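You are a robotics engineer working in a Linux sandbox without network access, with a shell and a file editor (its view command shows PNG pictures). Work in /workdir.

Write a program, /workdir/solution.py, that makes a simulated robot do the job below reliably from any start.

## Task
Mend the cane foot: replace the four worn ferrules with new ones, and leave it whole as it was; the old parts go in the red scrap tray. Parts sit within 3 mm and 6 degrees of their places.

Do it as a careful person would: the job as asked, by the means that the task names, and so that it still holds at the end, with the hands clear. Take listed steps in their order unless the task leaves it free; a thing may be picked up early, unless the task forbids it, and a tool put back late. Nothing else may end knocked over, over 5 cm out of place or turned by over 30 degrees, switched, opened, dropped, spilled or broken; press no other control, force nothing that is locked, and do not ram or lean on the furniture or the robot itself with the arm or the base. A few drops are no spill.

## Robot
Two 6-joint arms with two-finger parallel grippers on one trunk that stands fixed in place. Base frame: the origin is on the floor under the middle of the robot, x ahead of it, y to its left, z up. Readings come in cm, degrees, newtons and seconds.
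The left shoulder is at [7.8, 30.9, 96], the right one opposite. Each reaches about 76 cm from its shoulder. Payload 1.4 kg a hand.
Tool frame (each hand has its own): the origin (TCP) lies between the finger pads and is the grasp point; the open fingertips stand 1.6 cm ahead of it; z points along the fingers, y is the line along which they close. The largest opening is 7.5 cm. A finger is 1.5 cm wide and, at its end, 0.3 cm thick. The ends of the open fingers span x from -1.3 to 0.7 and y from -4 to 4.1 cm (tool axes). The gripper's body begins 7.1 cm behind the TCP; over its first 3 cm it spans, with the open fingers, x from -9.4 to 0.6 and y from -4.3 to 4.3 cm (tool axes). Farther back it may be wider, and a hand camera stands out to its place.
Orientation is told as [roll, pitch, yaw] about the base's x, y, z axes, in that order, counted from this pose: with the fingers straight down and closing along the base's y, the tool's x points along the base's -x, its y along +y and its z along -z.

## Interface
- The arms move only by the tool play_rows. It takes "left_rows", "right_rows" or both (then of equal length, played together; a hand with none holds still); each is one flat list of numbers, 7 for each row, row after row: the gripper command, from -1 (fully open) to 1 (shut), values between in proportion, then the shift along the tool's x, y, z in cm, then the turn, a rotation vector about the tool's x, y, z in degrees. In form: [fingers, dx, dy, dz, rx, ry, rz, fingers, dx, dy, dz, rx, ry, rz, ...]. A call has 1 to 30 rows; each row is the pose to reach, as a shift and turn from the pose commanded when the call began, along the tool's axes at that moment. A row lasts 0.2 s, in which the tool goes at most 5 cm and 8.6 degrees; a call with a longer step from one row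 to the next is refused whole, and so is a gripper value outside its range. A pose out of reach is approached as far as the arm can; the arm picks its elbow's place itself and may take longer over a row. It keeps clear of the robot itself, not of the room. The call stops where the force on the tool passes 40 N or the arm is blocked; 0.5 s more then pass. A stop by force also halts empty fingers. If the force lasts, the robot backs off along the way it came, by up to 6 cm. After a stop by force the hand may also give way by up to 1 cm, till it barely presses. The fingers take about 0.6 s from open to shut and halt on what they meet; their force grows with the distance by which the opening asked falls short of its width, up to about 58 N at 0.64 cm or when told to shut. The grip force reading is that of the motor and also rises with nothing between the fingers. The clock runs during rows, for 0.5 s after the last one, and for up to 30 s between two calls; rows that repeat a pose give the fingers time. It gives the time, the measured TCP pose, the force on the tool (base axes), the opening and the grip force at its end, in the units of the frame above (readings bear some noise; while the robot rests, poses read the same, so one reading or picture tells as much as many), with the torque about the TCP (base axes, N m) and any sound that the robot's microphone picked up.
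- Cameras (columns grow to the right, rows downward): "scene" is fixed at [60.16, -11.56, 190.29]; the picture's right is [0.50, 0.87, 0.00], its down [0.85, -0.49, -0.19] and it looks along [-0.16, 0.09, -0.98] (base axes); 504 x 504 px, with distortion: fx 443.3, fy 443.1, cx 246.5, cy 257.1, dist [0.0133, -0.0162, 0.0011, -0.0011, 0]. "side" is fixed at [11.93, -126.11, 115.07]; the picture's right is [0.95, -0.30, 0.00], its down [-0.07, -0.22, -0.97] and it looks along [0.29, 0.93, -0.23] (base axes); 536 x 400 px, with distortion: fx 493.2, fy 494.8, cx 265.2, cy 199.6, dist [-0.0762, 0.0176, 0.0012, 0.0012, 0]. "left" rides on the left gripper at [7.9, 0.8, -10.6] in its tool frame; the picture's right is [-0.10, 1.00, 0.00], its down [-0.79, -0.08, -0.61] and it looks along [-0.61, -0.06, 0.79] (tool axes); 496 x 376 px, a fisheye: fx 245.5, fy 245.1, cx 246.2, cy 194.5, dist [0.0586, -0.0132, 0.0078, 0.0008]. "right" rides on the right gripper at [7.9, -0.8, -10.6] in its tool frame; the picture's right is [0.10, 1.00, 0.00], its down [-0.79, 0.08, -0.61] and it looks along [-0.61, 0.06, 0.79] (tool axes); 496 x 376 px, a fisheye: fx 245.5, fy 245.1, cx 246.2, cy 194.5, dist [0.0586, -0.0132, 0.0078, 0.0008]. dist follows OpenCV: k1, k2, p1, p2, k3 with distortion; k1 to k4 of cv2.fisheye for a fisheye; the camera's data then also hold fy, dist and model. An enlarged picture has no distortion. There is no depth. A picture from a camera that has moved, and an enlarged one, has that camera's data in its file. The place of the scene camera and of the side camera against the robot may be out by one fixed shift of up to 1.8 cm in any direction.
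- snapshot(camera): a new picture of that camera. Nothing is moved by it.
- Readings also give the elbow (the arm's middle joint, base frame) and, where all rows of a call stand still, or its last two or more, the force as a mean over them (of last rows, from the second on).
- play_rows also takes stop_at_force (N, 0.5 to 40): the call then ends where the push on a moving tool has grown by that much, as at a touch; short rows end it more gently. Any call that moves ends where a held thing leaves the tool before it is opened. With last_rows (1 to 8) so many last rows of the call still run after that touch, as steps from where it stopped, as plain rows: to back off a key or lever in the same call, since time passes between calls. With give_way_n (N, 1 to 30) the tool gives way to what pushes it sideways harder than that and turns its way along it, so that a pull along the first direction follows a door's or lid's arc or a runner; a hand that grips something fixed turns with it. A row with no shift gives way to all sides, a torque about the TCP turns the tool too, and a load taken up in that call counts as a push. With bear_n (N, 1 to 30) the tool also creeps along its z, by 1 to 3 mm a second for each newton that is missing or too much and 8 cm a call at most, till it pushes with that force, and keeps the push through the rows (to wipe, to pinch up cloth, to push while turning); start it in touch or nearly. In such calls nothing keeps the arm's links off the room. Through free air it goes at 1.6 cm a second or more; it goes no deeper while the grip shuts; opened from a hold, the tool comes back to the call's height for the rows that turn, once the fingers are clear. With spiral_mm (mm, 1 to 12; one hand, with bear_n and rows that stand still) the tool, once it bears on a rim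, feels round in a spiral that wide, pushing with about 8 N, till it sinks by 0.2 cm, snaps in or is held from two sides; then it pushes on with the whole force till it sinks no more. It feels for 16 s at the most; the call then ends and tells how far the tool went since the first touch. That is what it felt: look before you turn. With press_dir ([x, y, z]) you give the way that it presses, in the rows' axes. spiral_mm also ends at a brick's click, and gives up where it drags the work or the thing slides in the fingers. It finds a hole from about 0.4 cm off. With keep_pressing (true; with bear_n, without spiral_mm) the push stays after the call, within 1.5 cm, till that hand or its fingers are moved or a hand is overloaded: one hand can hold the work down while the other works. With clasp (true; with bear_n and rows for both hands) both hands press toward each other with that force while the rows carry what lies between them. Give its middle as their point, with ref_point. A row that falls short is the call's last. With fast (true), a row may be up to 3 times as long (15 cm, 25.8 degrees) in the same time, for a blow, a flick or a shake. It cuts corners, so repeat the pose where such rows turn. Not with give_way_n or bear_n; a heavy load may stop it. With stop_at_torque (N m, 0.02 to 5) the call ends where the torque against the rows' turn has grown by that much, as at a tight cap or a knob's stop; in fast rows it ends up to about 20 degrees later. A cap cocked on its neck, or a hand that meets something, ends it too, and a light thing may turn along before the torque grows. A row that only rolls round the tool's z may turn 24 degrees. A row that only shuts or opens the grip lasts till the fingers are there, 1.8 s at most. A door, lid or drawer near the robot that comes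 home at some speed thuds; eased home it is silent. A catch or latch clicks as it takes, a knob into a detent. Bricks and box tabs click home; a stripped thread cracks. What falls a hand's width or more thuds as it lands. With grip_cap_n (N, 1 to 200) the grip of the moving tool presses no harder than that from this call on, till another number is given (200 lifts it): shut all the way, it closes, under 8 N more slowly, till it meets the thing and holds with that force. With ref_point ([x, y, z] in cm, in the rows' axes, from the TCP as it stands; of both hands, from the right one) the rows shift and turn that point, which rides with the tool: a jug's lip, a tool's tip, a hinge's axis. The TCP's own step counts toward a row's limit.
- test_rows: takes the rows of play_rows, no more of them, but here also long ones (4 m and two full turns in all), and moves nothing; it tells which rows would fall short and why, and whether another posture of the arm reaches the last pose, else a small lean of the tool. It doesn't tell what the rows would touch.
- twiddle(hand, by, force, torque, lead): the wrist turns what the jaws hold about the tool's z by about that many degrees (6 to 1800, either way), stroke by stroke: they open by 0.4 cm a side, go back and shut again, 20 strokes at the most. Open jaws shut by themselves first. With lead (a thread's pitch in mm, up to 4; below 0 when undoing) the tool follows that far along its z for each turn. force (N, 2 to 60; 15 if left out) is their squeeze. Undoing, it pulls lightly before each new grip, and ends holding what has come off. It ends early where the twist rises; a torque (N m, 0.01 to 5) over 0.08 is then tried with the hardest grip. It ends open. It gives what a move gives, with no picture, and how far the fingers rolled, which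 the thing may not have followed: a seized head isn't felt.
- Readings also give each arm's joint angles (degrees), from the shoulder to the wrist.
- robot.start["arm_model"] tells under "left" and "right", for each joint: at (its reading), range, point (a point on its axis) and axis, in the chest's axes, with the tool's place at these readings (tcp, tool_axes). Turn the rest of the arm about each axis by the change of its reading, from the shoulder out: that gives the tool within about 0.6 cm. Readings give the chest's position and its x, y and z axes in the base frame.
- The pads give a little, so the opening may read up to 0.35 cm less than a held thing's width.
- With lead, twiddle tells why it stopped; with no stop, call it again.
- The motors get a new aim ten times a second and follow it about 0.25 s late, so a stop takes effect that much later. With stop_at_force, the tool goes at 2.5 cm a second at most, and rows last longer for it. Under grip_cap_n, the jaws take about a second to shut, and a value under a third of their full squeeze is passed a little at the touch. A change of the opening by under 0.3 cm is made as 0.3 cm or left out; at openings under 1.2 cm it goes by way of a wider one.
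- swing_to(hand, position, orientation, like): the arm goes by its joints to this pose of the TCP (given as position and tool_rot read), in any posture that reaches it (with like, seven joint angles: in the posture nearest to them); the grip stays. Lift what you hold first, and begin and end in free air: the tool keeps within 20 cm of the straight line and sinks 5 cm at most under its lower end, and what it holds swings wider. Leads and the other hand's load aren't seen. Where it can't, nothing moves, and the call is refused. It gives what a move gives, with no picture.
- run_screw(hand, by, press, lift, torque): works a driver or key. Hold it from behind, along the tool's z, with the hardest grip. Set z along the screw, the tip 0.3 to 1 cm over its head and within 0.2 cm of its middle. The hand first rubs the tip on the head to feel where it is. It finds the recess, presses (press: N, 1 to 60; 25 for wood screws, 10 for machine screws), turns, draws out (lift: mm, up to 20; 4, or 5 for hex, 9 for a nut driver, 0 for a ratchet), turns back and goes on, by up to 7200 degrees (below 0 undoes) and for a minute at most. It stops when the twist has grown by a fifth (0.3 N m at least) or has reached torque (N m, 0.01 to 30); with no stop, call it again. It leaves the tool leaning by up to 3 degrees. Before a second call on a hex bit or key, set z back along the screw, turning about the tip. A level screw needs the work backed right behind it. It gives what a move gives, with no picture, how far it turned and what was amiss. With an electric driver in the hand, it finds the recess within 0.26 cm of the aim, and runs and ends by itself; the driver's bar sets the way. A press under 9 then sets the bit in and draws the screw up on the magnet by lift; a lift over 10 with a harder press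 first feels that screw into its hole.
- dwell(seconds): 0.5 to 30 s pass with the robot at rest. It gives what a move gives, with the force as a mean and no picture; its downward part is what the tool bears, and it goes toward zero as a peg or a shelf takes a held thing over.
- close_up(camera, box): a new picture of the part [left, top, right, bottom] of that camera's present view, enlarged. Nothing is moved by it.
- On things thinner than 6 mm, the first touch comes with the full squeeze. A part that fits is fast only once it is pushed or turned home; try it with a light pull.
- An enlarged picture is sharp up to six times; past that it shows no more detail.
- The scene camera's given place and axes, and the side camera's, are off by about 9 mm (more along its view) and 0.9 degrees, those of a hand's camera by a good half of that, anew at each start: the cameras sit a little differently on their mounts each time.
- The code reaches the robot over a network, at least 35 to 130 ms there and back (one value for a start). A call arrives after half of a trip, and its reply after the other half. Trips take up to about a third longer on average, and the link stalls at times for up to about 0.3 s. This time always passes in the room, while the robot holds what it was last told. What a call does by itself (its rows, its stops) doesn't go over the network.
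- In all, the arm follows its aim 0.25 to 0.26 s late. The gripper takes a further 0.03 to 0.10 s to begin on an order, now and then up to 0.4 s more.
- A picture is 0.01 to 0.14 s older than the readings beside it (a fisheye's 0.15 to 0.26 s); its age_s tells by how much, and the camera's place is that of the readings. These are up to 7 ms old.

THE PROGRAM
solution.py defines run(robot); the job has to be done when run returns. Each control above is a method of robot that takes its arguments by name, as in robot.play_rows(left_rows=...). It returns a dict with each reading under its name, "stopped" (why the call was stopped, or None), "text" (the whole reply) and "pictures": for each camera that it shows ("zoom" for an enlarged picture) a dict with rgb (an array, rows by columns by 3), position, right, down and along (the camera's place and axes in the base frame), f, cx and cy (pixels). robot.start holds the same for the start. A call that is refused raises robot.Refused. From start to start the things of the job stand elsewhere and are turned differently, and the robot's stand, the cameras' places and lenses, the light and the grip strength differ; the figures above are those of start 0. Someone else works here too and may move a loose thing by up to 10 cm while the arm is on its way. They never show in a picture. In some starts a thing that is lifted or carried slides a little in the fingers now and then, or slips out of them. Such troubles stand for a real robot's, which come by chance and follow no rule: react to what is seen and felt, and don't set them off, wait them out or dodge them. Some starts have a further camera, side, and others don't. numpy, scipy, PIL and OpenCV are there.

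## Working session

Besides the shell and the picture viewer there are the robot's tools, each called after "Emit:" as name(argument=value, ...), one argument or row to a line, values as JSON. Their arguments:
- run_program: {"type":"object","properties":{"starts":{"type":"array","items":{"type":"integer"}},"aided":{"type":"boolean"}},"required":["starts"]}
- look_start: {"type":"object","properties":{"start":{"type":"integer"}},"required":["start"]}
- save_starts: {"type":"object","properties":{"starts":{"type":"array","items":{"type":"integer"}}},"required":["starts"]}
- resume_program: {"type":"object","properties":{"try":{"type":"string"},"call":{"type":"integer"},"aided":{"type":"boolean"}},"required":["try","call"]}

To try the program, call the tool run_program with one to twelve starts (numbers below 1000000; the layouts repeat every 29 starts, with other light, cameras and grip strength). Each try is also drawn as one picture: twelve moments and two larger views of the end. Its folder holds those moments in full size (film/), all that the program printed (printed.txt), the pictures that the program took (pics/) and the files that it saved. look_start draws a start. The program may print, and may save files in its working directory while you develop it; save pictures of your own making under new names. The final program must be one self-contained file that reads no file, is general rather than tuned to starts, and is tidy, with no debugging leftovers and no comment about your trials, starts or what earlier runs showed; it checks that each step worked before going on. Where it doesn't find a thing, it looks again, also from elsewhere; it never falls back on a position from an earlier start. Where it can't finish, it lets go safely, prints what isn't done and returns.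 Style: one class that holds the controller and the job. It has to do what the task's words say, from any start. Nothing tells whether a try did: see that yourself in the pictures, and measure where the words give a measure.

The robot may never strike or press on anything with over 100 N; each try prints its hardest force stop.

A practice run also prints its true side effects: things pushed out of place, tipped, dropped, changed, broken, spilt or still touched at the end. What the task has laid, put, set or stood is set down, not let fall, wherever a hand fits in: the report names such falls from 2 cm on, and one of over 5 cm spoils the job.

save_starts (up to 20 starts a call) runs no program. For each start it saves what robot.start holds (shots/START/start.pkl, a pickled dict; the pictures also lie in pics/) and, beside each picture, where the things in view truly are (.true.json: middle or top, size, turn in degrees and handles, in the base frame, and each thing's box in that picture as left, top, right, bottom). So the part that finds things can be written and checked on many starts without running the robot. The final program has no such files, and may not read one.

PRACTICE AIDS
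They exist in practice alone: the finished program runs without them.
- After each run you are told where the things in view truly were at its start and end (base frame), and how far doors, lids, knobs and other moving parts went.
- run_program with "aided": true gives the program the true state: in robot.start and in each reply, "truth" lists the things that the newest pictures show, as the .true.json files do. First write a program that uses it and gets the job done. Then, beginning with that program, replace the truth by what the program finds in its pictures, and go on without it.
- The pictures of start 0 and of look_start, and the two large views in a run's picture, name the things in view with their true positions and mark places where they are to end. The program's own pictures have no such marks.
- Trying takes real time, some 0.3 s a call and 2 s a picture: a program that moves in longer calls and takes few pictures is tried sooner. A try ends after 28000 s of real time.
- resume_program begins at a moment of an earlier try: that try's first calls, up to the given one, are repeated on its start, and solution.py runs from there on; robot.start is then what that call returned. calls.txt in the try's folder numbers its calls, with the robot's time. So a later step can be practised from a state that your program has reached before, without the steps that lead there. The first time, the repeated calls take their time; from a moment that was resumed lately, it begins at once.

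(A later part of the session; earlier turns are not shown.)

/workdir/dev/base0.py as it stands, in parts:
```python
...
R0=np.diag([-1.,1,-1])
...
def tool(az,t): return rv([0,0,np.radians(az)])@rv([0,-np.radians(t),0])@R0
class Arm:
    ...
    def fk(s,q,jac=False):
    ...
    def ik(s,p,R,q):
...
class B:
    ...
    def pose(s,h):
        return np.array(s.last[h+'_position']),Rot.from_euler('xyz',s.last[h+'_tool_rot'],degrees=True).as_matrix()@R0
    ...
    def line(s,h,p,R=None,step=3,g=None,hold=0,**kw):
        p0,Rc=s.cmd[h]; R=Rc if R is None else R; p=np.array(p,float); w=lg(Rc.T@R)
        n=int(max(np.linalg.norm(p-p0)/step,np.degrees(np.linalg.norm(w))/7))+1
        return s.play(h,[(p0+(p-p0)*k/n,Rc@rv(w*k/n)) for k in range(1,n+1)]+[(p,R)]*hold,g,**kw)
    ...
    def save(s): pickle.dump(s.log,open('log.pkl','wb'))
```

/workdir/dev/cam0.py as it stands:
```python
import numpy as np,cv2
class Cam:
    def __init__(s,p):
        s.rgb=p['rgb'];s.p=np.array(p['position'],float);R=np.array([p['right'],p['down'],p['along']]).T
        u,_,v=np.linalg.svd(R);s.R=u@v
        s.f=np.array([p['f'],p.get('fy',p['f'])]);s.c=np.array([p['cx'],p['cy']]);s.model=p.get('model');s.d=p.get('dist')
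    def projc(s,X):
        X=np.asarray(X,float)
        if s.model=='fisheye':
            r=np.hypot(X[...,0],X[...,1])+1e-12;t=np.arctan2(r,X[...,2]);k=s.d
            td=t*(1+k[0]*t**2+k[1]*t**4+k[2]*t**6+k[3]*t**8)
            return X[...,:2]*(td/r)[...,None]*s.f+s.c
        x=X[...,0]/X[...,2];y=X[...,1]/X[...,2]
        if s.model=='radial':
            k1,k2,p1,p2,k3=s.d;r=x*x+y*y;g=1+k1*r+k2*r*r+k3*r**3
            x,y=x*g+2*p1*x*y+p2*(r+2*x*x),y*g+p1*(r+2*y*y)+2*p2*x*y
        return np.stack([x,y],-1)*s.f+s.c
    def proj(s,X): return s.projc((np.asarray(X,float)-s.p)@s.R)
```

View /workdir/dev/m1.png

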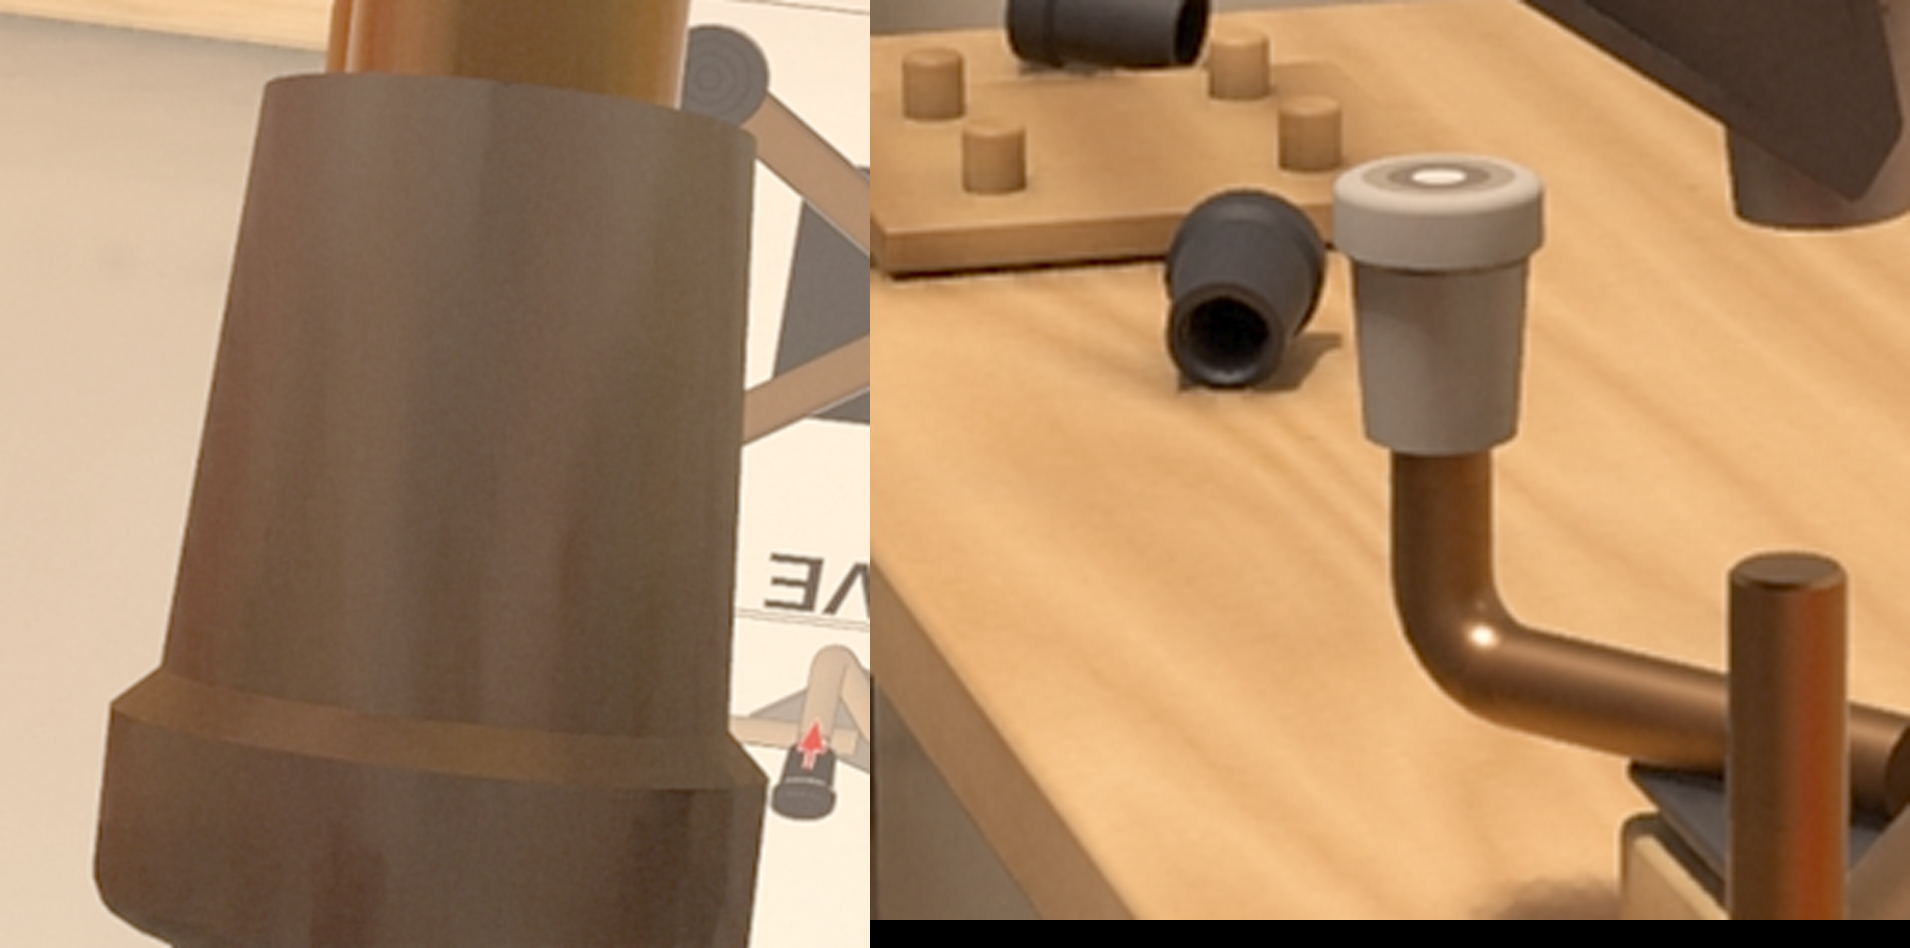

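```bash
cd /workdir; cat > dev/a4.py <<'E'
import pickle,numpy as np,sys
sys.path.insert(0,'dev')
from base0 import *
st=pickle.load(open('shots/0/start.pkl','rb'))
a=Arm(st['arm_model']['right'],np.array(st['chest position']))
np.set_printoptions(suppress=True,linewidth=200)
D=[];T=[]
for f in ('004','005'):
  for e in pickle.load(open(f'runs/{f}_start0/log.pkl','rb')):
    if e[0]=='play':
        r=e[3];q=np.radians(np.array(r['right_joint angles'])[a.k])
        p=np.array(r['right_position']);R=Rot.from_euler('xyz',r['right_tool_rot'],degrees=True).as_matrix()@R0
        qm=a.ik(p,R,q);qc=a.ik(*e[2],q)
        J=a.fk(qm,True)[2].copy();J[:3]/=100
        D.append(qm-qc);T.append(J.T@np.r_[r['right_force'],r['right_wrist_torque']])
D=np.array(D);T=np.array(T)
for j in range(6):
    c=np.polyfit(D[:,j],T[:,j],1);print(j,c.round(2),np.std(T[:,j]-np.polyval(c,D[:,j])).round(3),np.degrees([D[:,j].min(),D[:,j].max()]).round(1))
print(np.degrees(D[-19:]).round(1));print(T[-19:].round(2))
E
python3 dev/a4.py; tail -8 runs/005_start0/calls.txt
cat > dev/e3.py <<'E'
def run(robot):
    b=B(robot); h='right'
    def tr(r): 
        t=[t for t in r['truth'] if t['name']=='worn ferrule'];t=min(t,key=lambda t:np.hypot(t['centre'][0]-42.5,t['centre'][1]+31.5));return np.array(t['centre']),t['tilt']
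    b.g[h]=1; b.cmd[h]=(np.array([42.6,-31.7,92.]),tool(0,55))
    r=b.line(h,b.cmd[h][0]+[0,0,-3.0],tool(0,53),step=.5,hold=2)
    for off in [(0,0),(0,.2),(0,.4),(.2,0),(-.2,0),(.4,0),(-.4,0)]:
        for i in range(5):
            c,t=tr(r);e=np.array([42.5+off[0],-31.5+off[1],88.2])-c
            if abs(e[:2]).max()<.06: break
            r=b.line(h,b.cmd[h][0]+e,hold=2)
        print('OFF',off,tr(r));
        top=b.cmd[h][0].copy()
        for i in range(7):
            r=b.line(h,b.cmd[h][0]+[0,0,-.45],hold=1); print('  ',tr(r),r[h+'_force'],round(b.pose(h)[0][2]-b.cmd[h][0][2],2))
        r=b.line(h,top+[0,0,1.5],step=.5,hold=1); r=b.line(h,top,step=.5,hold=1)
    for i in range(5):
        c,t=tr(r);e=np.array([42.5,-31.5,88.2])-c
        if abs(e[:2]).max()<.06: break
        r=b.line(h,b.cmd[h][0]+e,hold=2)
    for i in range(16):
        r=b.line(h,b.cmd[h][0]+[0,0,-.45],hold=1); print('  ',tr(r),r[h+'_force'],round(b.pose(h)[0][2]-b.cmd[h][0][2],2),[k+str(v) for k,v in r.items() if 'sound' in k or 'heard' in k])
        if r['stopped']: break
    print(r['text'])
    b.save()
E
cat dev/base0.py dev/e3.py > solution.py
```

```text
0 [40.5   0.09] 0.258 [-1.   0.6]
1 [31.55  0.21] 0.814 [-1.   3.9]
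2 [88.52  0.16] 0.568 [-1.2  1.7]
3 [-26.09   0.14] 0.661 [-1.7  2.3]
4 [-12.01  -0.03] 0.151 [-1.6  1.2]
5 [10.26 -0.  ] 0.075 [-1.3  1.1]
[[-0.5  0.1 -0.3  0.9 -0.2 -0.4]
 [-0.5 -0.4  1.   0.5 -0.5 -0.5]
 [-0.2 -0.2  1.   0.4 -1.  -0.4]
 [-0.3  1.1  1.3 -1.3 -1.  -0.4]
 [-0.2  2.1  1.2 -1.5 -1.  -0.3]
 [-0.1  3.   0.9 -1.3 -0.9 -0.4]
 [-0.1  3.9  0.6 -1.2 -0.9 -0.4]
 [-0.2  0.9  1.   0.1 -0.9 -0.4]
 [-0.3  1.1  1.2 -0.5 -0.9 -0.4]
 [-0.2  0.5  1.2 -0.9 -0.8 -0.4]
 [-0.2  0.8  1.2 -1.  -0.8 -0.3]
 [-0.2  1.   0.8 -0.9 -0.7 -0.3]
 [-0.3  0.8  1.2 -0.9 -0.9 -0.4]
 [-0.   0.7  1.2 -0.9 -0.6 -0.3]
 [-0.   0.8  1.1 -1.  -0.6 -0.3]
 [-0.1  0.7  1.  -0.6 -0.6 -0.3]
 [-0.1  0.5  1.1 -0.7 -0.7 -0.4]
 [-0.1  0.5  1.1 -0.6 -0.6 -0.3]
 [-0.1  0.5  1.  -0.6 -0.6 -0.3]]
[[ 0.   -0.75 -0.44 -0.21  0.   -0.01]
 [-0.26 -0.1   1.41  0.62  0.06 -0.04]
 [ 0.   -0.42  1.12  0.42 -0.04 -0.04]
 [ 0.01  1.55  1.61  0.79  0.01 -0.02]
 [ 0.09  2.69  1.07  0.62  0.07 -0.08]
 [-0.19  3.9   1.05  0.67  0.19 -0.15]
 [-0.23  5.46  1.49  0.95  0.28 -0.17]
 [-0.16  1.64  1.45  0.68  0.09 -0.06]
 [-0.09  1.61  1.58  0.71  0.07 -0.04]
 [ 0.17  1.83  2.15  0.99 -0.08  0.01]
 [ 0.05  1.55  1.48  0.65 -0.01 -0.03]
 [-0.11  1.74  1.9   0.87  0.04  0.02]
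 [ 0.31  1.52  1.74  0.76 -0.17  0.01]
 [ 0.11  1.66  1.75  0.75 -0.04 -0.03]
 [-0.42  1.59  1.7   0.72  0.2  -0.1 ]
 [-0.07  1.3   1.41  0.58  0.05 -0.09]
 [-0.14  1.26  1.18  0.43  0.04 -0.08]
 [ 0.21  1.54  1.5   0.57 -0.07 -0.04]
 [ 0.06  1.37  1.6   0.65 -0.02 -0.01]]
24 22.1 s play_rows
25 23.1 s play_rows
26 24.1 s play_rows
27 25.1 s play_rows
28 25.2 s snapshot
29 25.3 s close_up
30 25.3 s close_up
31 25.4 s close_up
```

Emit:
resume_program(
  try="005_start0",
  call=27,
  aided=true,
)

```text
start 0: the program ran to its end; ended at 161 s after 113 calls; force stops 0; side effects: quad worn is still touched; picture: runs/006_start0/film.png
truly, at the start (base frame, cm): new ferrule middle [47.9, 19.8, 75.4], turned 174.0 degrees; new ferrule middle [51.4, 45.6, 75.4], turned 38.0 degrees; new ferrule middle [41.2, 43.3, 75.4], turned 124.0 degrees; new ferrule middle [60.8, -2.0, 75.4], turned -102.0 degrees; worn ferrule middle [42.5, -14.5, 84.4], turned -90.0 degrees; worn ferrule middle [54.5, -14.5, 84.4], turned -90.0 degrees; worn ferrule middle [42.5, -31.5, 84.4], turned -90.0 degrees; worn ferrule middle [54.5, -31.5, 84.4], turned -90.0 degrees; red scrap tray top [53.0, -44.5, 74.4], turned -90.0 degrees; peg board middle [48.9, 34.3, 75.3], turned -91.0 degrees; scrap tray middle [53.0, -44.5, 75.7], turned -90.0 degrees
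truly, at the end (base frame, cm): new ferrule middle [47.9, 19.8, 75.4], turned 174.0 degrees; new ferrule middle [51.4, 45.6, 75.4], turned 38.0 degrees; new ferrule middle [41.2, 43.3, 75.4], turned 124.0 degrees; new ferrule middle [60.8, -2.0, 75.4], turned -102.0 degrees; worn ferrule middle [42.5, -14.5, 84.4], turned -90.0 degrees; worn ferrule middle [54.5, -14.5, 84.4], turned -90.0 degrees; worn ferrule middle [45.0, -31.7, 83.7], turned -92.0 degrees; worn ferrule middle [54.5, -31.5, 84.4], turned -90.0 degrees; red scrap tray top [53.0, -44.5, 74.4], turned -90.0 degrees; scrap tray middle [53.0, -44.5, 75.7], turned -90.0 degrees; peg board middle [48.9, 34.3, 75.3], turned -91.0 degrees
   (array([ 43.2, -31.6,  87.2]), 3) [-0.9, -0.6, 4.3] 0.77
   (array([ 43.5, -31.6,  87.2]), 2) [-1.3, 0.0, 5.9] 1.2
   (array([ 43.9, -31.6,  87.2]), 1) [-2.8, 0.0, 6.6] 1.61
   (array([ 44.3, -31.6,  87.2]), 0) [-3.4, 0.0, 9.2] 2.03
   (array([ 44.5, -31.6,  86.5]), 0) [2.4, 0.2, 4.3] 1.8
OFF (-0.4, 0) (array([ 42.1, -31.5,  88.4]), 4)
   (array([ 42. , -31.5,  87.9]), 4) [-4.6, 0.3, 1.4] -0.29
   (array([ 42.2, -31.5,  87.8]), 4) [-2.1, 0.4, 2.6] -0.01
   (array([ 42.5, -31.5,  87.7]), 4) [-0.5, 1.1, 3.4] 0.31
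   (array([ 42.7, -31.6,  87.3]), 4) [0.1, -0.2, 3.4] 0.34
   (array([ 42.6, -31.5,  86.9]), 3) [-0.8, 0.8, 4.7] 0.37
   (array([ 42.6, -31.5,  86.3]), 4) [-0.5, 0.4, 4.6] 0.3
   (array([ 42.6, -31.5,  86. ]), 4) [-2.0, -0.1, 5.5] 0.38
   (array([ 42.4, -31.5,  87.7]), 0) [-1.6, 0.0, 2.1] -0.01 []
   (array([ 42.7, -31.5,  87.4]), 1) [-1.6, -0.3, 2.7] 0.15 []
   (array([ 42.9, -31.5,  87.3]), 1) [-0.5, -0.1, 3.3] 0.45 []
   (array([ 43.3, -31.6,  87.2]), 2) [-1.6, -0.4, 4.8] 0.8 []
   (array([ 43.6, -31.6,  87.3]), 3) [-3.7, -1.1, 7.2] 1.18 []
   (array([ 43.8, -31.6,  87.3]), 4) [-5.1, -0.2, 9.6] 1.62 []
   (array([ 44. , -31.6,  87.3]), 4) [-5.5, 0.4, 11.3] 2.05 []
   (array([ 44.3, -31.6,  86.7]), 4) [0.9, -0.3, 4.6] 1.87 []
   (array([ 44.4, -31.6,  86.3]), 4) [2.2, -0.5, 4.3] 1.92 []
   (array([ 44.5, -31.6,  85.8]), 4) [1.8, -0.1, 4.8] 1.89 []
   (array([ 44.5, -31.6,  85.4]), 4) [2.1, -0.2, 5.5] 1.97 []
   (array([ 44.6, -31.6,  85.1]), 5) [2.0, 0.0, 5.0] 2.14 []
   (array([ 44.6, -31.6,  84.7]), 5) [1.7, 0.7, 5.0] 2.12 []
   (array([ 44.7, -31.6,  84.5]), 5) [0.2, 0.0, 7.6] 2.34 []
   (array([ 45. , -31.6,  84.3]), 6) [0.8, 0.2, 6.3] 2.58 []
   (array([ 45. , -31.7,  83.7]), 6) [2.1, 0.5, 4.4] 2.45 []
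t: 160.7
left_position: [27.9, 44.09, 101.7]
left_tool_rot: [0.5, 0.3, 0.6]
left_force: [0.1, -0.3, 0.6]
left_wrist_torque: [-0.01, 0.01, 0.02]
left_gripper_width: 7.49
left_finger_force: 0.1
left_joint angles: [-27.9, 6.3, 0.0, 89.6, 84.2, 90.6, -27.3]
left_elbow: [10.28, 32.3, 122.19]
right_position: [44.29, -31.69, 82.55]
right_tool_rot: [-0.3, -58.6, 0.3]
right_force: [2.1, 0.5, 4.4]
right_wrist_torque: [0.02, 0.18, 0.0]
right_gripper_width: 3.04
right_finger_force: 57.8
right_joint angles: [-3.6, 15.4, 0.0, 152.2, -46.2, 87.1, -2.0]
right_elbow: [14.97, -30.6, 121.5]
right joints allow a turn about the tool's z of: [120.0, -120.0]
chest position: [-0.01, 0.0, 96.01]
chest axes: [[1.0, 0.0, -0.0001], [0.0, 1.0, 0.0], [0.0001, 0.0, 1.0]]
```

```bash
cd /workdir; sed 's/array//g; s/[][()]//g; s/  */ /g' runs/006_start0/printed.txt | head -50
```

```text
OFF 0, 0 42.5, -31.5, 88. , 1
 42.4, -31.5, 87.7, 1 -3.7, -1.5, 3.0 -0.2
 42.6, -31.5, 87.5, 1 -2.9, -0.3, 2.9 0.06
 42.9, -31.5, 87.4, 1 -0.3, -0.5, 3.6 0.39
 43.1, -31.5, 87.2, 2 -0.6, -1.7, 4.3 0.6
 43.3, -31.5, 87.3, 3 -2.4, -1.8, 6.3 1.03
 43.6, -31.5, 87.3, 3 -4.0, -1.0, 8.8 1.48
 43.9, -31.5, 87.3, 4 -5.5, -0.3, 11.7 1.88
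OFF 0, 0.2 42.4, -31.3, 88.1, 0
 42.4, -31.3, 87.7, 0 -2.1, -1.4, 2.8 -0.08
 42.6, -31.3, 87.6, 0 -1.7, -1.0, 3.5 0.22
 42.9, -31.3, 87.4, 1 -0.7, -0.7, 2.7 0.48
 43.1, -31.3, 87.2, 1 -1.1, -2.3, 5.4 0.65
 43.4, -31.3, 87.2, 2 -2.6, -1.2, 6.9 1.12
 43.6, -31.3, 87.3, 3 -2.2, -1.4, 7.8 1.54
 43.9, -31.3, 87.3, 3 -5.1, -1.0, 10.6 1.95
OFF 0, 0.4 42.4, -31. , 88.1, 1
 42.5, -31. , 87.7, 1 -2.4, -0.3, 2.3 0.14
 42.7, -31. , 87.5, 1 -0.2, 0.3, 4.0 0.41
 42.8, -31. , 87.2, 0 0.3, 1.1, 4.1 0.51
 43.2, -31. , 87.2, 1 -2.0, 0.3, 6.4 0.94
 43.4, -31. , 87.2, 1 -2.6, 1.3, 8.5 1.35
 43.7, -31. , 87.2, 2 -3.0, 0.8, 9.2 1.78
 43.9, -31. , 87.3, 3 -4.9, -0.6, 11.4 2.22
OFF 0.2, 0 42.6, -31.5, 88. , 2
 42.6, -31.5, 87.5, 3 -2.8, 0.3, 2.4 -0.32
 42.9, -31.5, 87.2, 3 -2.1, 0.1, 2.5 -0.12
 43.1, -31.5, 87.2, 2 -0.4, -0.1, 3.3 0.25
 43.4, -31.5, 87.2, 1 0.0, -0.6, 5.6 0.65
 43.6, -31.5, 87.2, 1 -1.7, 0.5, 6.1 1.06
 44. , -31.5, 87.2, 0 -1.7, 0.0, 7.3 1.49
 44.2, -31.6, 87.2, 1 -3.7, -0.2, 9.3 1.9
OFF -0.2, 0 42.3, -31.5, 88.1, 4
 42.3, -31.5, 88.1, 4 -1.9, 0.1, 0.4 -0.54
 42.5, -31.5, 88.3, 3 -2.2, 0.6, 3.2 0.08
 42.7, -31.5, 88.1, 3 -0.8, -0.4, 3.2 0.32
 42.9, -31.5, 87.8, 3 0.3, 0.7, 4.9 0.43
 42.8, -31.5, 87.2, 3 0.4, 0.8, 3.0 0.38
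 42.9, -31.5, 87.2, 2 -3.1, 1.7, 6.9 0.73
 43.1, -31.5, 87.2, 2 -0.9, 0.4, 5.9 1.15
OFF 0.4, 0 42.9, -31.5, 88.1, 3
 43. , -31.6, 87.8, 3 0.0, 0.9, 2.8 0.5
 43. , -31.6, 87.4, 3 -0.4, -0.4, 4.0 0.51
 43.2, -31.6, 87.2, 3 -0.9, -0.6, 4.3 0.77
 43.5, -31.6, 87.2, 2 -1.3, 0.0, 5.9 1.2
 43.9, -31.6, 87.2, 1 -2.8, 0.0, 6.6 1.61
 44.3, -31.6, 87.2, 0 -3.4, 0.0, 9.2 2.03
 44.5, -31.6, 86.5, 0 2.4, 0.2, 4.3 1.8
OFF -0.4, 0 42.1, -31.5, 88.4, 4
 42. , -31.5, 87.9, 4 -4.6, 0.3, 1.4 -0.29
```

```bash
cd /workdir; cat > dev/a4.py <<'E'
import pickle,numpy as np,sys
sys.path.insert(0,'dev')
from base0 import *
st=pickle.load(open('shots/0/start.pkl','rb'))
a=Arm(st['arm_model']['right'],np.array(st['chest position']))
np.set_printoptions(suppress=True,linewidth=200)
n=0
for e in pickle.load(open(f'runs/006_start0/log.pkl','rb')):
    if e[0]=='play':
        r=e[3];q=np.radians(np.array(r['right_joint angles'])[a.k])
        p=np.array(r['right_position']);R=Rot.from_euler('xyz',r['right_tool_rot'],degrees=True).as_matrix()@R0
        qm=a.ik(p,R,q);qc=a.ik(*e[2],q)
        J=a.fk(qm,True)[2].copy();J[:3]/=100
        K=np.array([80,80,80,10,10,10]);tau=K*(qm-qc)
        n+=1
        if n<14 or n>69: print(n,np.degrees(qm).round(1)[1:4],np.degrees(qm-qc).round(1),'F',r['right_force'],r['right_wrist_torque'],'lsq',np.linalg.lstsq(J[:3].T,tau,rcond=None)[0].round(1),'lever',J[2,1:4].round(2))
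E
python3 dev/a4.py
```

```text
1 [ -4.9 144.7 -12.3] [-0.  -0.8 -0.7  2.  -0.2 -0.2] F [-0.5, -1.6, 3.0] [0.01, 0.11, 0.06] lsq [-2.5  0.   3.9] lever [-0.35 -0.37 -0.16]
2 [ -2.5 148.6 -18.4] [-0.1 -0.9 -0.4  2.  -0.2 -0.3] F [-0.1, -2.0, 2.2] [-0.01, 0.15, 0.08] lsq [-3.9 -0.1  4.8] lever [-0.34 -0.35 -0.16]
3 [ -2.4 148.6 -18.3] [-0.1 -0.8 -0.2  1.8 -0.2 -0.3] F [-2.1, -1.0, 2.8] [0.04, 0.06, 0.06] lsq [-4.3 -0.2  4.6] lever [-0.34 -0.35 -0.16]
4 [ -2.4 148.6 -18.3] [-0.1 -0.6  0.3  1.2 -0.2 -0.3] F [-2.8, -0.9, -0.4] [-0.01, 0.01, 0.04] lsq [-4.9 -0.2  3.9] lever [-0.34 -0.35 -0.16]
5 [ -2.4 148.5 -18.3] [-0.1 -0.5  0.7  0.6 -0.1 -0.3] F [-4.2, -1.2, 0.3] [-0.02, -0.01, 0.0] lsq [-5.3 -0.1  3.2] lever [-0.34 -0.35 -0.16]
6 [ -1.8 148.6 -18.4] [ 0.  -0.8  0.2  1.9  0.  -0.2] F [-3.7, -1.5, 3.0] [0.03, 0.13, 0.04] lsq [-5.8  0.2  4.9] lever [-0.34 -0.35 -0.16]
7 [ -0.8 148.5 -19.6] [-0.1 -0.8 -0.3  2.1 -0.1 -0.3] F [-2.9, -0.3, 2.9] [-0.01, 0.15, 0.06] lsq [-3.5 -0.1  4.3] lever [-0.34 -0.34 -0.16]
8 [ -0.  148.5 -21. ] [-0.  -1.  -0.7  2.2 -0.1 -0.3] F [-0.3, -0.5, 3.6] [0.0, 0.14, 0.04] lsq [-2.7  0.   4.8] lever [-0.34 -0.34 -0.16]
9 [  0.8 149.1 -23.1] [-0.1 -1.1 -0.6  1.6 -0.1 -0.3] F [-0.6, -1.7, 4.3] [-0.01, 0.12, 0.06] lsq [-3.6 -0.   5.6] lever [-0.34 -0.34 -0.17]
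10 [  1.3 149.3 -24.5] [-0.  -1.7 -0.8  1.6 -0.  -0.3] F [-2.4, -1.8, 6.3] [-0.01, 0.15, 0.07] lsq [-6.   0.2  8.6] lever [-0.35 -0.34 -0.17]
11 [  2.  149.7 -26.7] [-0.1 -2.1 -0.9  0.9 -0.1 -0.3] F [-4.0, -1.0, 8.8] [0.0, 0.16, 0.04] lsq [-7.2  0.  10.2] lever [-0.35 -0.34 -0.17]
12 [  2.9 150.1 -29. ] [-0.1 -2.3 -0.8  0.1 -0.2 -0.3] F [-5.5, -0.3, 11.7] [-0.04, 0.2, -0.01] lsq [-8.3 -0.1 11.5] lever [-0.35 -0.34 -0.17]
13 [ -3.6 146.8 -15. ] [-0.   1.2  0.8 -0.9 -0.1 -0.3] F [0.0, 0.1, -4.8] [-0.05, -0.14, 0.01] lsq [ 3.4 -0.2 -5.7] lever [-0.34 -0.36 -0.16]
70 [ -1.1 147.7 -19.1] [-0.  -1.1 -0.4  1.9  0.   0.2] F [0.0, 0.3, 2.4] [0.01, 0.13, -0.05] lsq [-4.9  0.1  5.9] lever [-0.34 -0.35 -0.16]
71 [ -0.3 148.1 -20.5] [-0.  -1.3 -0.5  2.  -0.   0.2] F [0.0, 0.9, 2.8] [0.02, 0.12, -0.05] lsq [-5.4  0.1  6.8] lever [-0.34 -0.35 -0.16]
72 [  0.6 148.6 -21.9] [-0.  -1.3 -0.5  2.  -0.1  0.2] F [-0.4, -0.4, 4.0] [0.02, 0.12, -0.03] lsq [-5.3  0.1  6.8] lever [-0.34 -0.34 -0.16]
73 [  1.5 149.  -23.9] [-0.  -1.5 -0.5  1.5  0.   0.2] F [-0.9, -0.6, 4.3] [0.02, 0.15, -0.02] lsq [-6.   0.1  7.7] lever [-0.35 -0.34 -0.17]
74 [  2.2 149.1 -25.7] [ 0.  -1.8 -0.8  1.2  0.   0.2] F [-1.3, 0.0, 5.9] [0.0, 0.08, -0.04] lsq [-6.4  0.3  9. ] lever [-0.35 -0.34 -0.17]
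75 [  3.1 149.2 -27.6] [ 0.1 -2.  -1.   0.8  0.1  0.2] F [-2.8, 0.0, 6.6] [0.0, 0.13, -0.03] lsq [-6.   0.4  9.6] lever [-0.35 -0.34 -0.17]
76 [  4.1 149.6 -30.1] [ 0.  -2.2 -1.1 -0.2 -0.   0.2] F [-3.4, 0.0, 9.2] [-0.02, 0.15, -0.09] lsq [-6.3  0.3 10.2] lever [-0.36 -0.34 -0.18]
77 [  6.1 149.8 -32.4] [ 0.  -1.3 -1.1 -1.1 -0.   0.2] F [2.4, 0.2, 4.3] [0.0, 0.14, -0.06] lsq [-1.2  0.1  5.4] lever [-0.36 -0.33 -0.18]
78 [ -2.5 147.7 -17.1] [-0.1  0.5  1.3 -0.7 -0.1  0.1] F [-0.8, 2.0, -5.0] [-0.02, -0.1, -0.08] lsq [-1.9 -0.2 -1.9] lever [-0.34 -0.35 -0.16]
79 [ -0.9 147.7 -19.6] [-0.1 -0.9 -0.5  1.5 -0.1  0.1] F [0.3, -0.5, 4.1] [0.01, 0.13, -0.06] lsq [-3.5 -0.1  4.7] lever [-0.35 -0.35 -0.16]
80 [ -1.6 149.8 -20. ] [-0.2  0.7 -0.2  0.7 -0.2  0.1] F [5.0, 0.4, -1.4] [-0.01, 0.08, -0.03] lsq [ 4.2 -0.8 -3.9] lever [-0.33 -0.34 -0.16]
81 [ -3.7 149.8 -18.3] [-0.2  0.2  1.  -0.5 -0.1  0.1] F [1.2, 0.2, -3.9] [-0.01, -0.09, -0.03] lsq [-3.1 -0.4 -0.1] lever [-0.33 -0.35 -0.16]
82 [ -3.7 149.4 -18.3] [-0.1 -0.3  1.4 -0.7 -0.2  0.1] F [-1.4, -0.1, -3.0] [0.02, -0.12, -0.03] lsq [-7.1 -0.1  2.8] lever [-0.33 -0.35 -0.16]
83 [ -3.6 149.1 -18.1] [-0.1 -0.7  1.2 -0.3 -0.1  0.1] F [-5.3, 0.2, -0.8] [0.01, -0.06, -0.03] lsq [-8.6 -0.   4.8] lever [-0.34 -0.35 -0.16]
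84 [ -2.8 149.2 -18.3] [-0.1 -0.8  0.7  1.  -0.1  0.1] F [-4.6, 0.3, 1.4] [0.03, 0.12, -0.01] lsq [-7.4 -0.1  5.1] lever [-0.33 -0.35 -0.16]
85 [ -2.  149.2 -19.4] [-0.2 -0.9  0.2  1.3 -0.1  0.1] F [-2.1, 0.4, 2.6] [0.05, 0.14, 0.0] lsq [-6.  -0.3  5.2] lever [-0.34 -0.35 -0.16]
86 [ -1.1 149.1 -20.8] [-0.2 -0.9 -0.3  1.4 -0.2  0.1] F [-0.5, 1.1, 3.4] [0.01, 0.14, -0.04] lsq [-4.2 -0.4  4.9] lever [-0.34 -0.35 -0.16]
87 [  0.  149.5 -22.4] [-0.3 -0.8 -0.4  1.3 -0.3  0. ] F [0.1, -0.2, 3.4] [-0.02, 0.13, -0.03] lsq [-3.3 -0.6  4.4] lever [-0.34 -0.34 -0.16]
88 [  0.9 150.  -23.7] [-0.2 -1.  -0.3  1.4 -0.2  0.1] F [-0.8, 0.8, 4.7] [0.02, 0.14, -0.02] lsq [-4.1 -0.3  5.2] lever [-0.34 -0.34 -0.16]
89 [  2.1 150.5 -25.4] [-0.2 -0.9 -0.2  1.2 -0.2  0. ] F [-0.5, 0.4, 4.6] [0.02, 0.13, -0.02] lsq [-4.2 -0.5  5. ] lever [-0.34 -0.33 -0.16]
90 [  3.  150.9 -26.7] [-0.2 -1.1 -0.2  1.5 -0.4  0. ] F [-2.0, -0.1, 5.5] [0.01, 0.1, -0.01] lsq [-5.2 -0.3  6.3] lever [-0.34 -0.33 -0.16]
91 [ -5.  147.2 -13.9] [-0.3  0.7  1.2 -0.7 -0.4  0. ] F [0.2, 0.6, -4.9] [0.0, -0.14, -0.01] lsq [-0.4 -0.8 -3.2] lever [-0.34 -0.36 -0.16]
92 [ -4.  147.4 -16.2] [-0.1 -1.1 -0.6  1.7 -0.1  0.1] F [-0.3, 0.7, 3.7] [0.03, 0.13, 0.03] lsq [-4.1 -0.1  5.4] lever [-0.34 -0.36 -0.16]
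93 [ -2.4 149.  -19.3] [-0.2 -1.  -0.4  1.8 -0.2  0.1] F [-0.2, 1.6, 2.6] [0.03, 0.14, -0.07] lsq [-4.3 -0.5  5.4] lever [-0.34 -0.35 -0.16]
94 [ -2.4 149.  -19.3] [-0.2 -1.  -0.1  1.4 -0.2  0.1] F [-1.3, 0.4, 1.4] [0.02, 0.05, -0.03] lsq [-5.6 -0.4  5.7] lever [-0.34 -0.35 -0.16]
95 [ -2.3 149.  -19.3] [-0.2 -1.   0.2  1.1 -0.3  0. ] F [-2.4, 0.3, 1.9] [0.02, 0.09, -0.03] lsq [-6.6 -0.4  5.8] lever [-0.34 -0.35 -0.16]
96 [ -2.2 149.  -19.4] [-0.1 -0.9  0.6  0.8 -0.2  0.1] F [-3.7, -0.3, 1.8] [0.03, 0.03, -0.01] lsq [-7.3 -0.1  5.6] lever [-0.34 -0.35 -0.16]
97 [ -2.2 149.  -19.3] [-0.1 -0.7  1.   0.2 -0.2  0.1] F [-5.1, -0.7, 0.0] [0.0, -0.02, -0.02] lsq [-7.7 -0.1  4.8] lever [-0.34 -0.35 -0.16]
98 [ -1.8 149.  -19.2] [-0.1 -1.2  0.4  1.7 -0.2  0. ] F [-1.6, 0.0, 2.1] [0.03, 0.14, -0.04] lsq [-8.7  0.2  7.4] lever [-0.34 -0.35 -0.16]
99 [ -0.6 149.  -20.7] [-0.1 -1.  -0.1  1.7 -0.3  0. ] F [-1.6, -0.3, 2.7] [0.03, 0.1, -0.01] lsq [-5.4 -0.2  5.6] lever [-0.34 -0.34 -0.16]
100 [  0.4 148.9 -22.2] [-0.2 -1.  -0.5  1.7 -0.2  0.1] F [-0.5, -0.1, 3.3] [0.03, 0.13, -0.02] lsq [-3.6 -0.3  5.2] lever [-0.34 -0.34 -0.16]
101 [  1.3 149.1 -24. ] [-0.1 -1.1 -0.8  1.3 -0.3  0. ] F [-1.6, -0.4, 4.8] [0.05, 0.12, -0.01] lsq [-2.7 -0.3  5.3] lever [-0.35 -0.34 -0.17]
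102 [  2.2 149.5 -26.4] [-0.  -1.4 -0.8  0.4 -0.2  0.1] F [-3.7, -1.1, 7.2] [0.02, 0.17, 0.02] lsq [-3.7  0.1  6.5] lever [-0.35 -0.34 -0.17]
103 [  2.7 150.1 -28.7] [-0.1 -1.9 -0.6 -0.4 -0.2  0.1] F [-5.1, -0.2, 9.6] [-0.01, 0.15, -0.01] lsq [-7.   0.1  9.4] lever [-0.35 -0.34 -0.17]
104 [  3.4 150.1 -29.9] [-0.  -2.4 -1.  -0.2 -0.1  0.1] F [-5.5, 0.4, 11.3] [-0.03, 0.17, 0.02] lsq [-7.6  0.3 11.3] lever [-0.35 -0.34 -0.18]
105 [  5.6 150.6 -33.4] [-0.1 -1.3 -0.8 -2.1 -0.3  0. ] F [0.9, -0.3, 4.6] [0.06, 0.08, -0.03] lsq [-2.5 -0.2  5.7] lever [-0.36 -0.33 -0.18]
106 [  6.7 150.7 -34.3] [-0.2 -1.5 -1.  -1.5 -0.3  0. ] F [2.2, -0.5, 4.3] [-0.01, 0.1, -0.05] lsq [-2.1 -0.6  6.2] lever [-0.36 -0.33 -0.18]
107 [  8.  150.9 -36. ] [-0.2 -1.3 -1.  -1.8 -0.4 -0. ] F [1.8, -0.1, 4.8] [0.04, 0.15, -0.01] lsq [-1.2 -0.5  5.3] lever [-0.36 -0.32 -0.18]
108 [  9.2 151.1 -37.4] [-0.3 -1.4 -1.1 -1.6 -0.4 -0. ] F [2.1, -0.2, 5.5] [0.01, 0.13, 0.0] lsq [-1.4 -0.7  5.8] lever [-0.36 -0.32 -0.18]
109 [ 10.  151.4 -38.8] [-0.3 -1.8 -1.1 -1.5 -0.3  0. ] F [2.0, 0.0, 5.0] [-0.01, 0.1, -0.01] lsq [-3.1 -0.6  7.8] lever [-0.36 -0.31 -0.18]
110 [ 11.6 151.9 -41.2] [-0.3 -1.6 -0.8 -2.4 -0.3 -0. ] F [1.7, 0.7, 5.0] [0.03, 0.13, -0.02] lsq [-2.8 -0.6  6.9] lever [-0.36 -0.31 -0.18]
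111 [ 12.6 152.2 -43.1] [-0.2 -1.9 -0.7 -2.7 -0.2  0. ] F [0.2, 0.0, 7.6] [0.03, 0.16, 0.01] lsq [-5.1 -0.4  9. ] lever [-0.36 -0.3  -0.18]
112 [ 13.9 152.2 -44.9] [-0.3 -1.9 -0.9 -3.1 -0.4  0. ] F [0.8, 0.2, 6.3] [0.06, 0.12, -0.02] lsq [-3.8 -0.6  8.5] lever [-0.36 -0.3  -0.18]
113 [ 15.4 152.2 -46.1] [-0.3 -1.8 -1.  -2.8 -0.4 -0. ] F [2.1, 0.5, 4.4] [0.02, 0.18, 0.0] lsq [-2.6 -0.7  7.6] lever [-0.36 -0.29 -0.18]
```

```bash
cd /workdir; cat > dev/a4.py <<'E'
import pickle,numpy as np,sys
sys.path.insert(0,'dev')
from base0 import *
from scipy.optimize import least_squares
st=pickle.load(open('shots/0/start.pkl','rb'))
a=Arm(st['arm_model']['right'],np.array(st['chest position']))
np.set_printoptions(suppress=True,linewidth=200)
D=[]
for k,f in enumerate(('004','005','006')):
  for e in pickle.load(open(f'runs/{f}_start0/log.pkl','rb')):
    if e[0]=='play':
        r=e[3];q=np.radians(np.array(r['right_joint angles'])[a.k])
        p=np.array(r['right_position']);R=Rot.from_euler('xyz',r['right_tool_rot'],degrees=True).as_matrix()@R0
        qm=a.ik(p,R,q);qc=a.ik(*e[2],q)
        J=a.fk(qm,True)[2].copy();J[:3]/=100
        D.append((k,J,qm-qc,np.r_[r['right_force'],r['right_wrist_torque']]))
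def res(x):
    o=[]
    for k,J,dq,W in D:
        tau=x[:6]*(dq-x[8+6*k:14+6*k])
        w=np.r_[x[6],x[6],x[6],x[7],x[7],x[7]]
        F=np.linalg.solve(J@J.T+np.diag(w**2),J@tau)
        o.append((F-W)/np.r_[.6,.6,.6,.02,.02,.02])
    return np.r_[np.concatenate(o),x[8:]*50]
s=least_squares(res,np.r_[80,80,80,20,10,10,.01,1,np.zeros(18)],loss='soft_l1')
print(s.x[:8].round(3),np.degrees(s.x[8:]).round(2).reshape(3,6),np.std(s.fun[:-18].reshape(-1,6),0))
E
python3 dev/a4.py
```

```text
[ 12848.226 -28099.549 -53896.441  22185.387  81303.601  79525.64  -38172.34     115.45 ] [[ 0.12 -0.11 -0.21  0.09 -0.11  0.  ]
 [ 0.02  0.11  0.21 -0.09 -0.34 -0.07]
 [ 0.17  0.11  0.2  -0.08 -0.22 -0.07]] [4.42173478 1.97992414 7.03087383 1.21702494 2.19700641 1.63807503]
```

```bash
cd /workdir; cat > dev/a5.py <<'E'
import pickle,numpy as np,sys,cv2
sys.path.insert(0,'dev')
from base0 import *
from cam0 import *
T=[]
for s in range(0,12):
    d=pickle.load(open(f'shots/{s}/start.pkl','rb'))
    h='right' if s%2 else 'left'
    c=Cam(d['pictures'][h]);p=np.array(d[h+'_position']);R=Rot.from_euler('xyz',d[h+'_tool_rot'],degrees=True).as_matrix()@R0
    if s<4: print(h,((c.p-p)@R).round(2),(R.T@c.R).round(3).T.tolist(),c.f,c.c,c.d)
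    im=cv2.resize((255*(c.rgb[130:300,140:350]/255.)**.6).astype(np.uint8),None,fx=2.3,fy=2.3,interpolation=cv2.INTER_CUBIC)
    for sg in(-1,1):
        for x,z in [(0.7,1.1),(-.1,1.6),(0.7,-3),(.7,-6.5),(-1.2,.4),(-2.9,-1.7),(-4.5,-3.8)]:
            u=(c.proj(p+R@[x,sg*3.75,z])-[140,130]+.5)*2.3-.5
            cv2.circle(im,tuple(int(round(v)) for v in u),2,(0,255,0),-1)
    T.append(im)
cv2.imwrite('dev/m1.png',np.vstack([np.hstack(T[i:i+4]) for i in (0,4,8)])[...,::-1])
E
python3 dev/a5.py
```

```text
left [  7.94   0.74 -10.64] [[-0.097, 0.995, -0.0], [-0.787, -0.077, -0.612], [-0.609, -0.059, 0.791]] [245.5 245.1] [246.2 194.5] [ 0.0586 -0.0132  0.0078  0.0008]
right [  8.07  -0.75 -10.65] [[0.098, 0.995, 0.0], [-0.786, 0.077, -0.613], [-0.61, 0.06, 0.79]] [245.5 245.1] [246.2 194.5] [ 0.0586 -0.0132  0.0078  0.0008]
left [  7.93   0.73 -10.61] [[-0.098, 0.995, 0.001], [-0.788, -0.077, -0.611], [-0.608, -0.061, 0.792]] [245.5 245.1] [246.2 194.5] [ 0.0586 -0.0132  0.0078  0.0008]
right [  8.08  -0.85 -10.65] [[0.095, 0.995, -0.001], [-0.787, 0.074, -0.613], [-0.61, 0.059, 0.79]] [245.5 245.1] [246.2 194.5] [ 0.0586 -0.0132  0.0078  0.0008]
```

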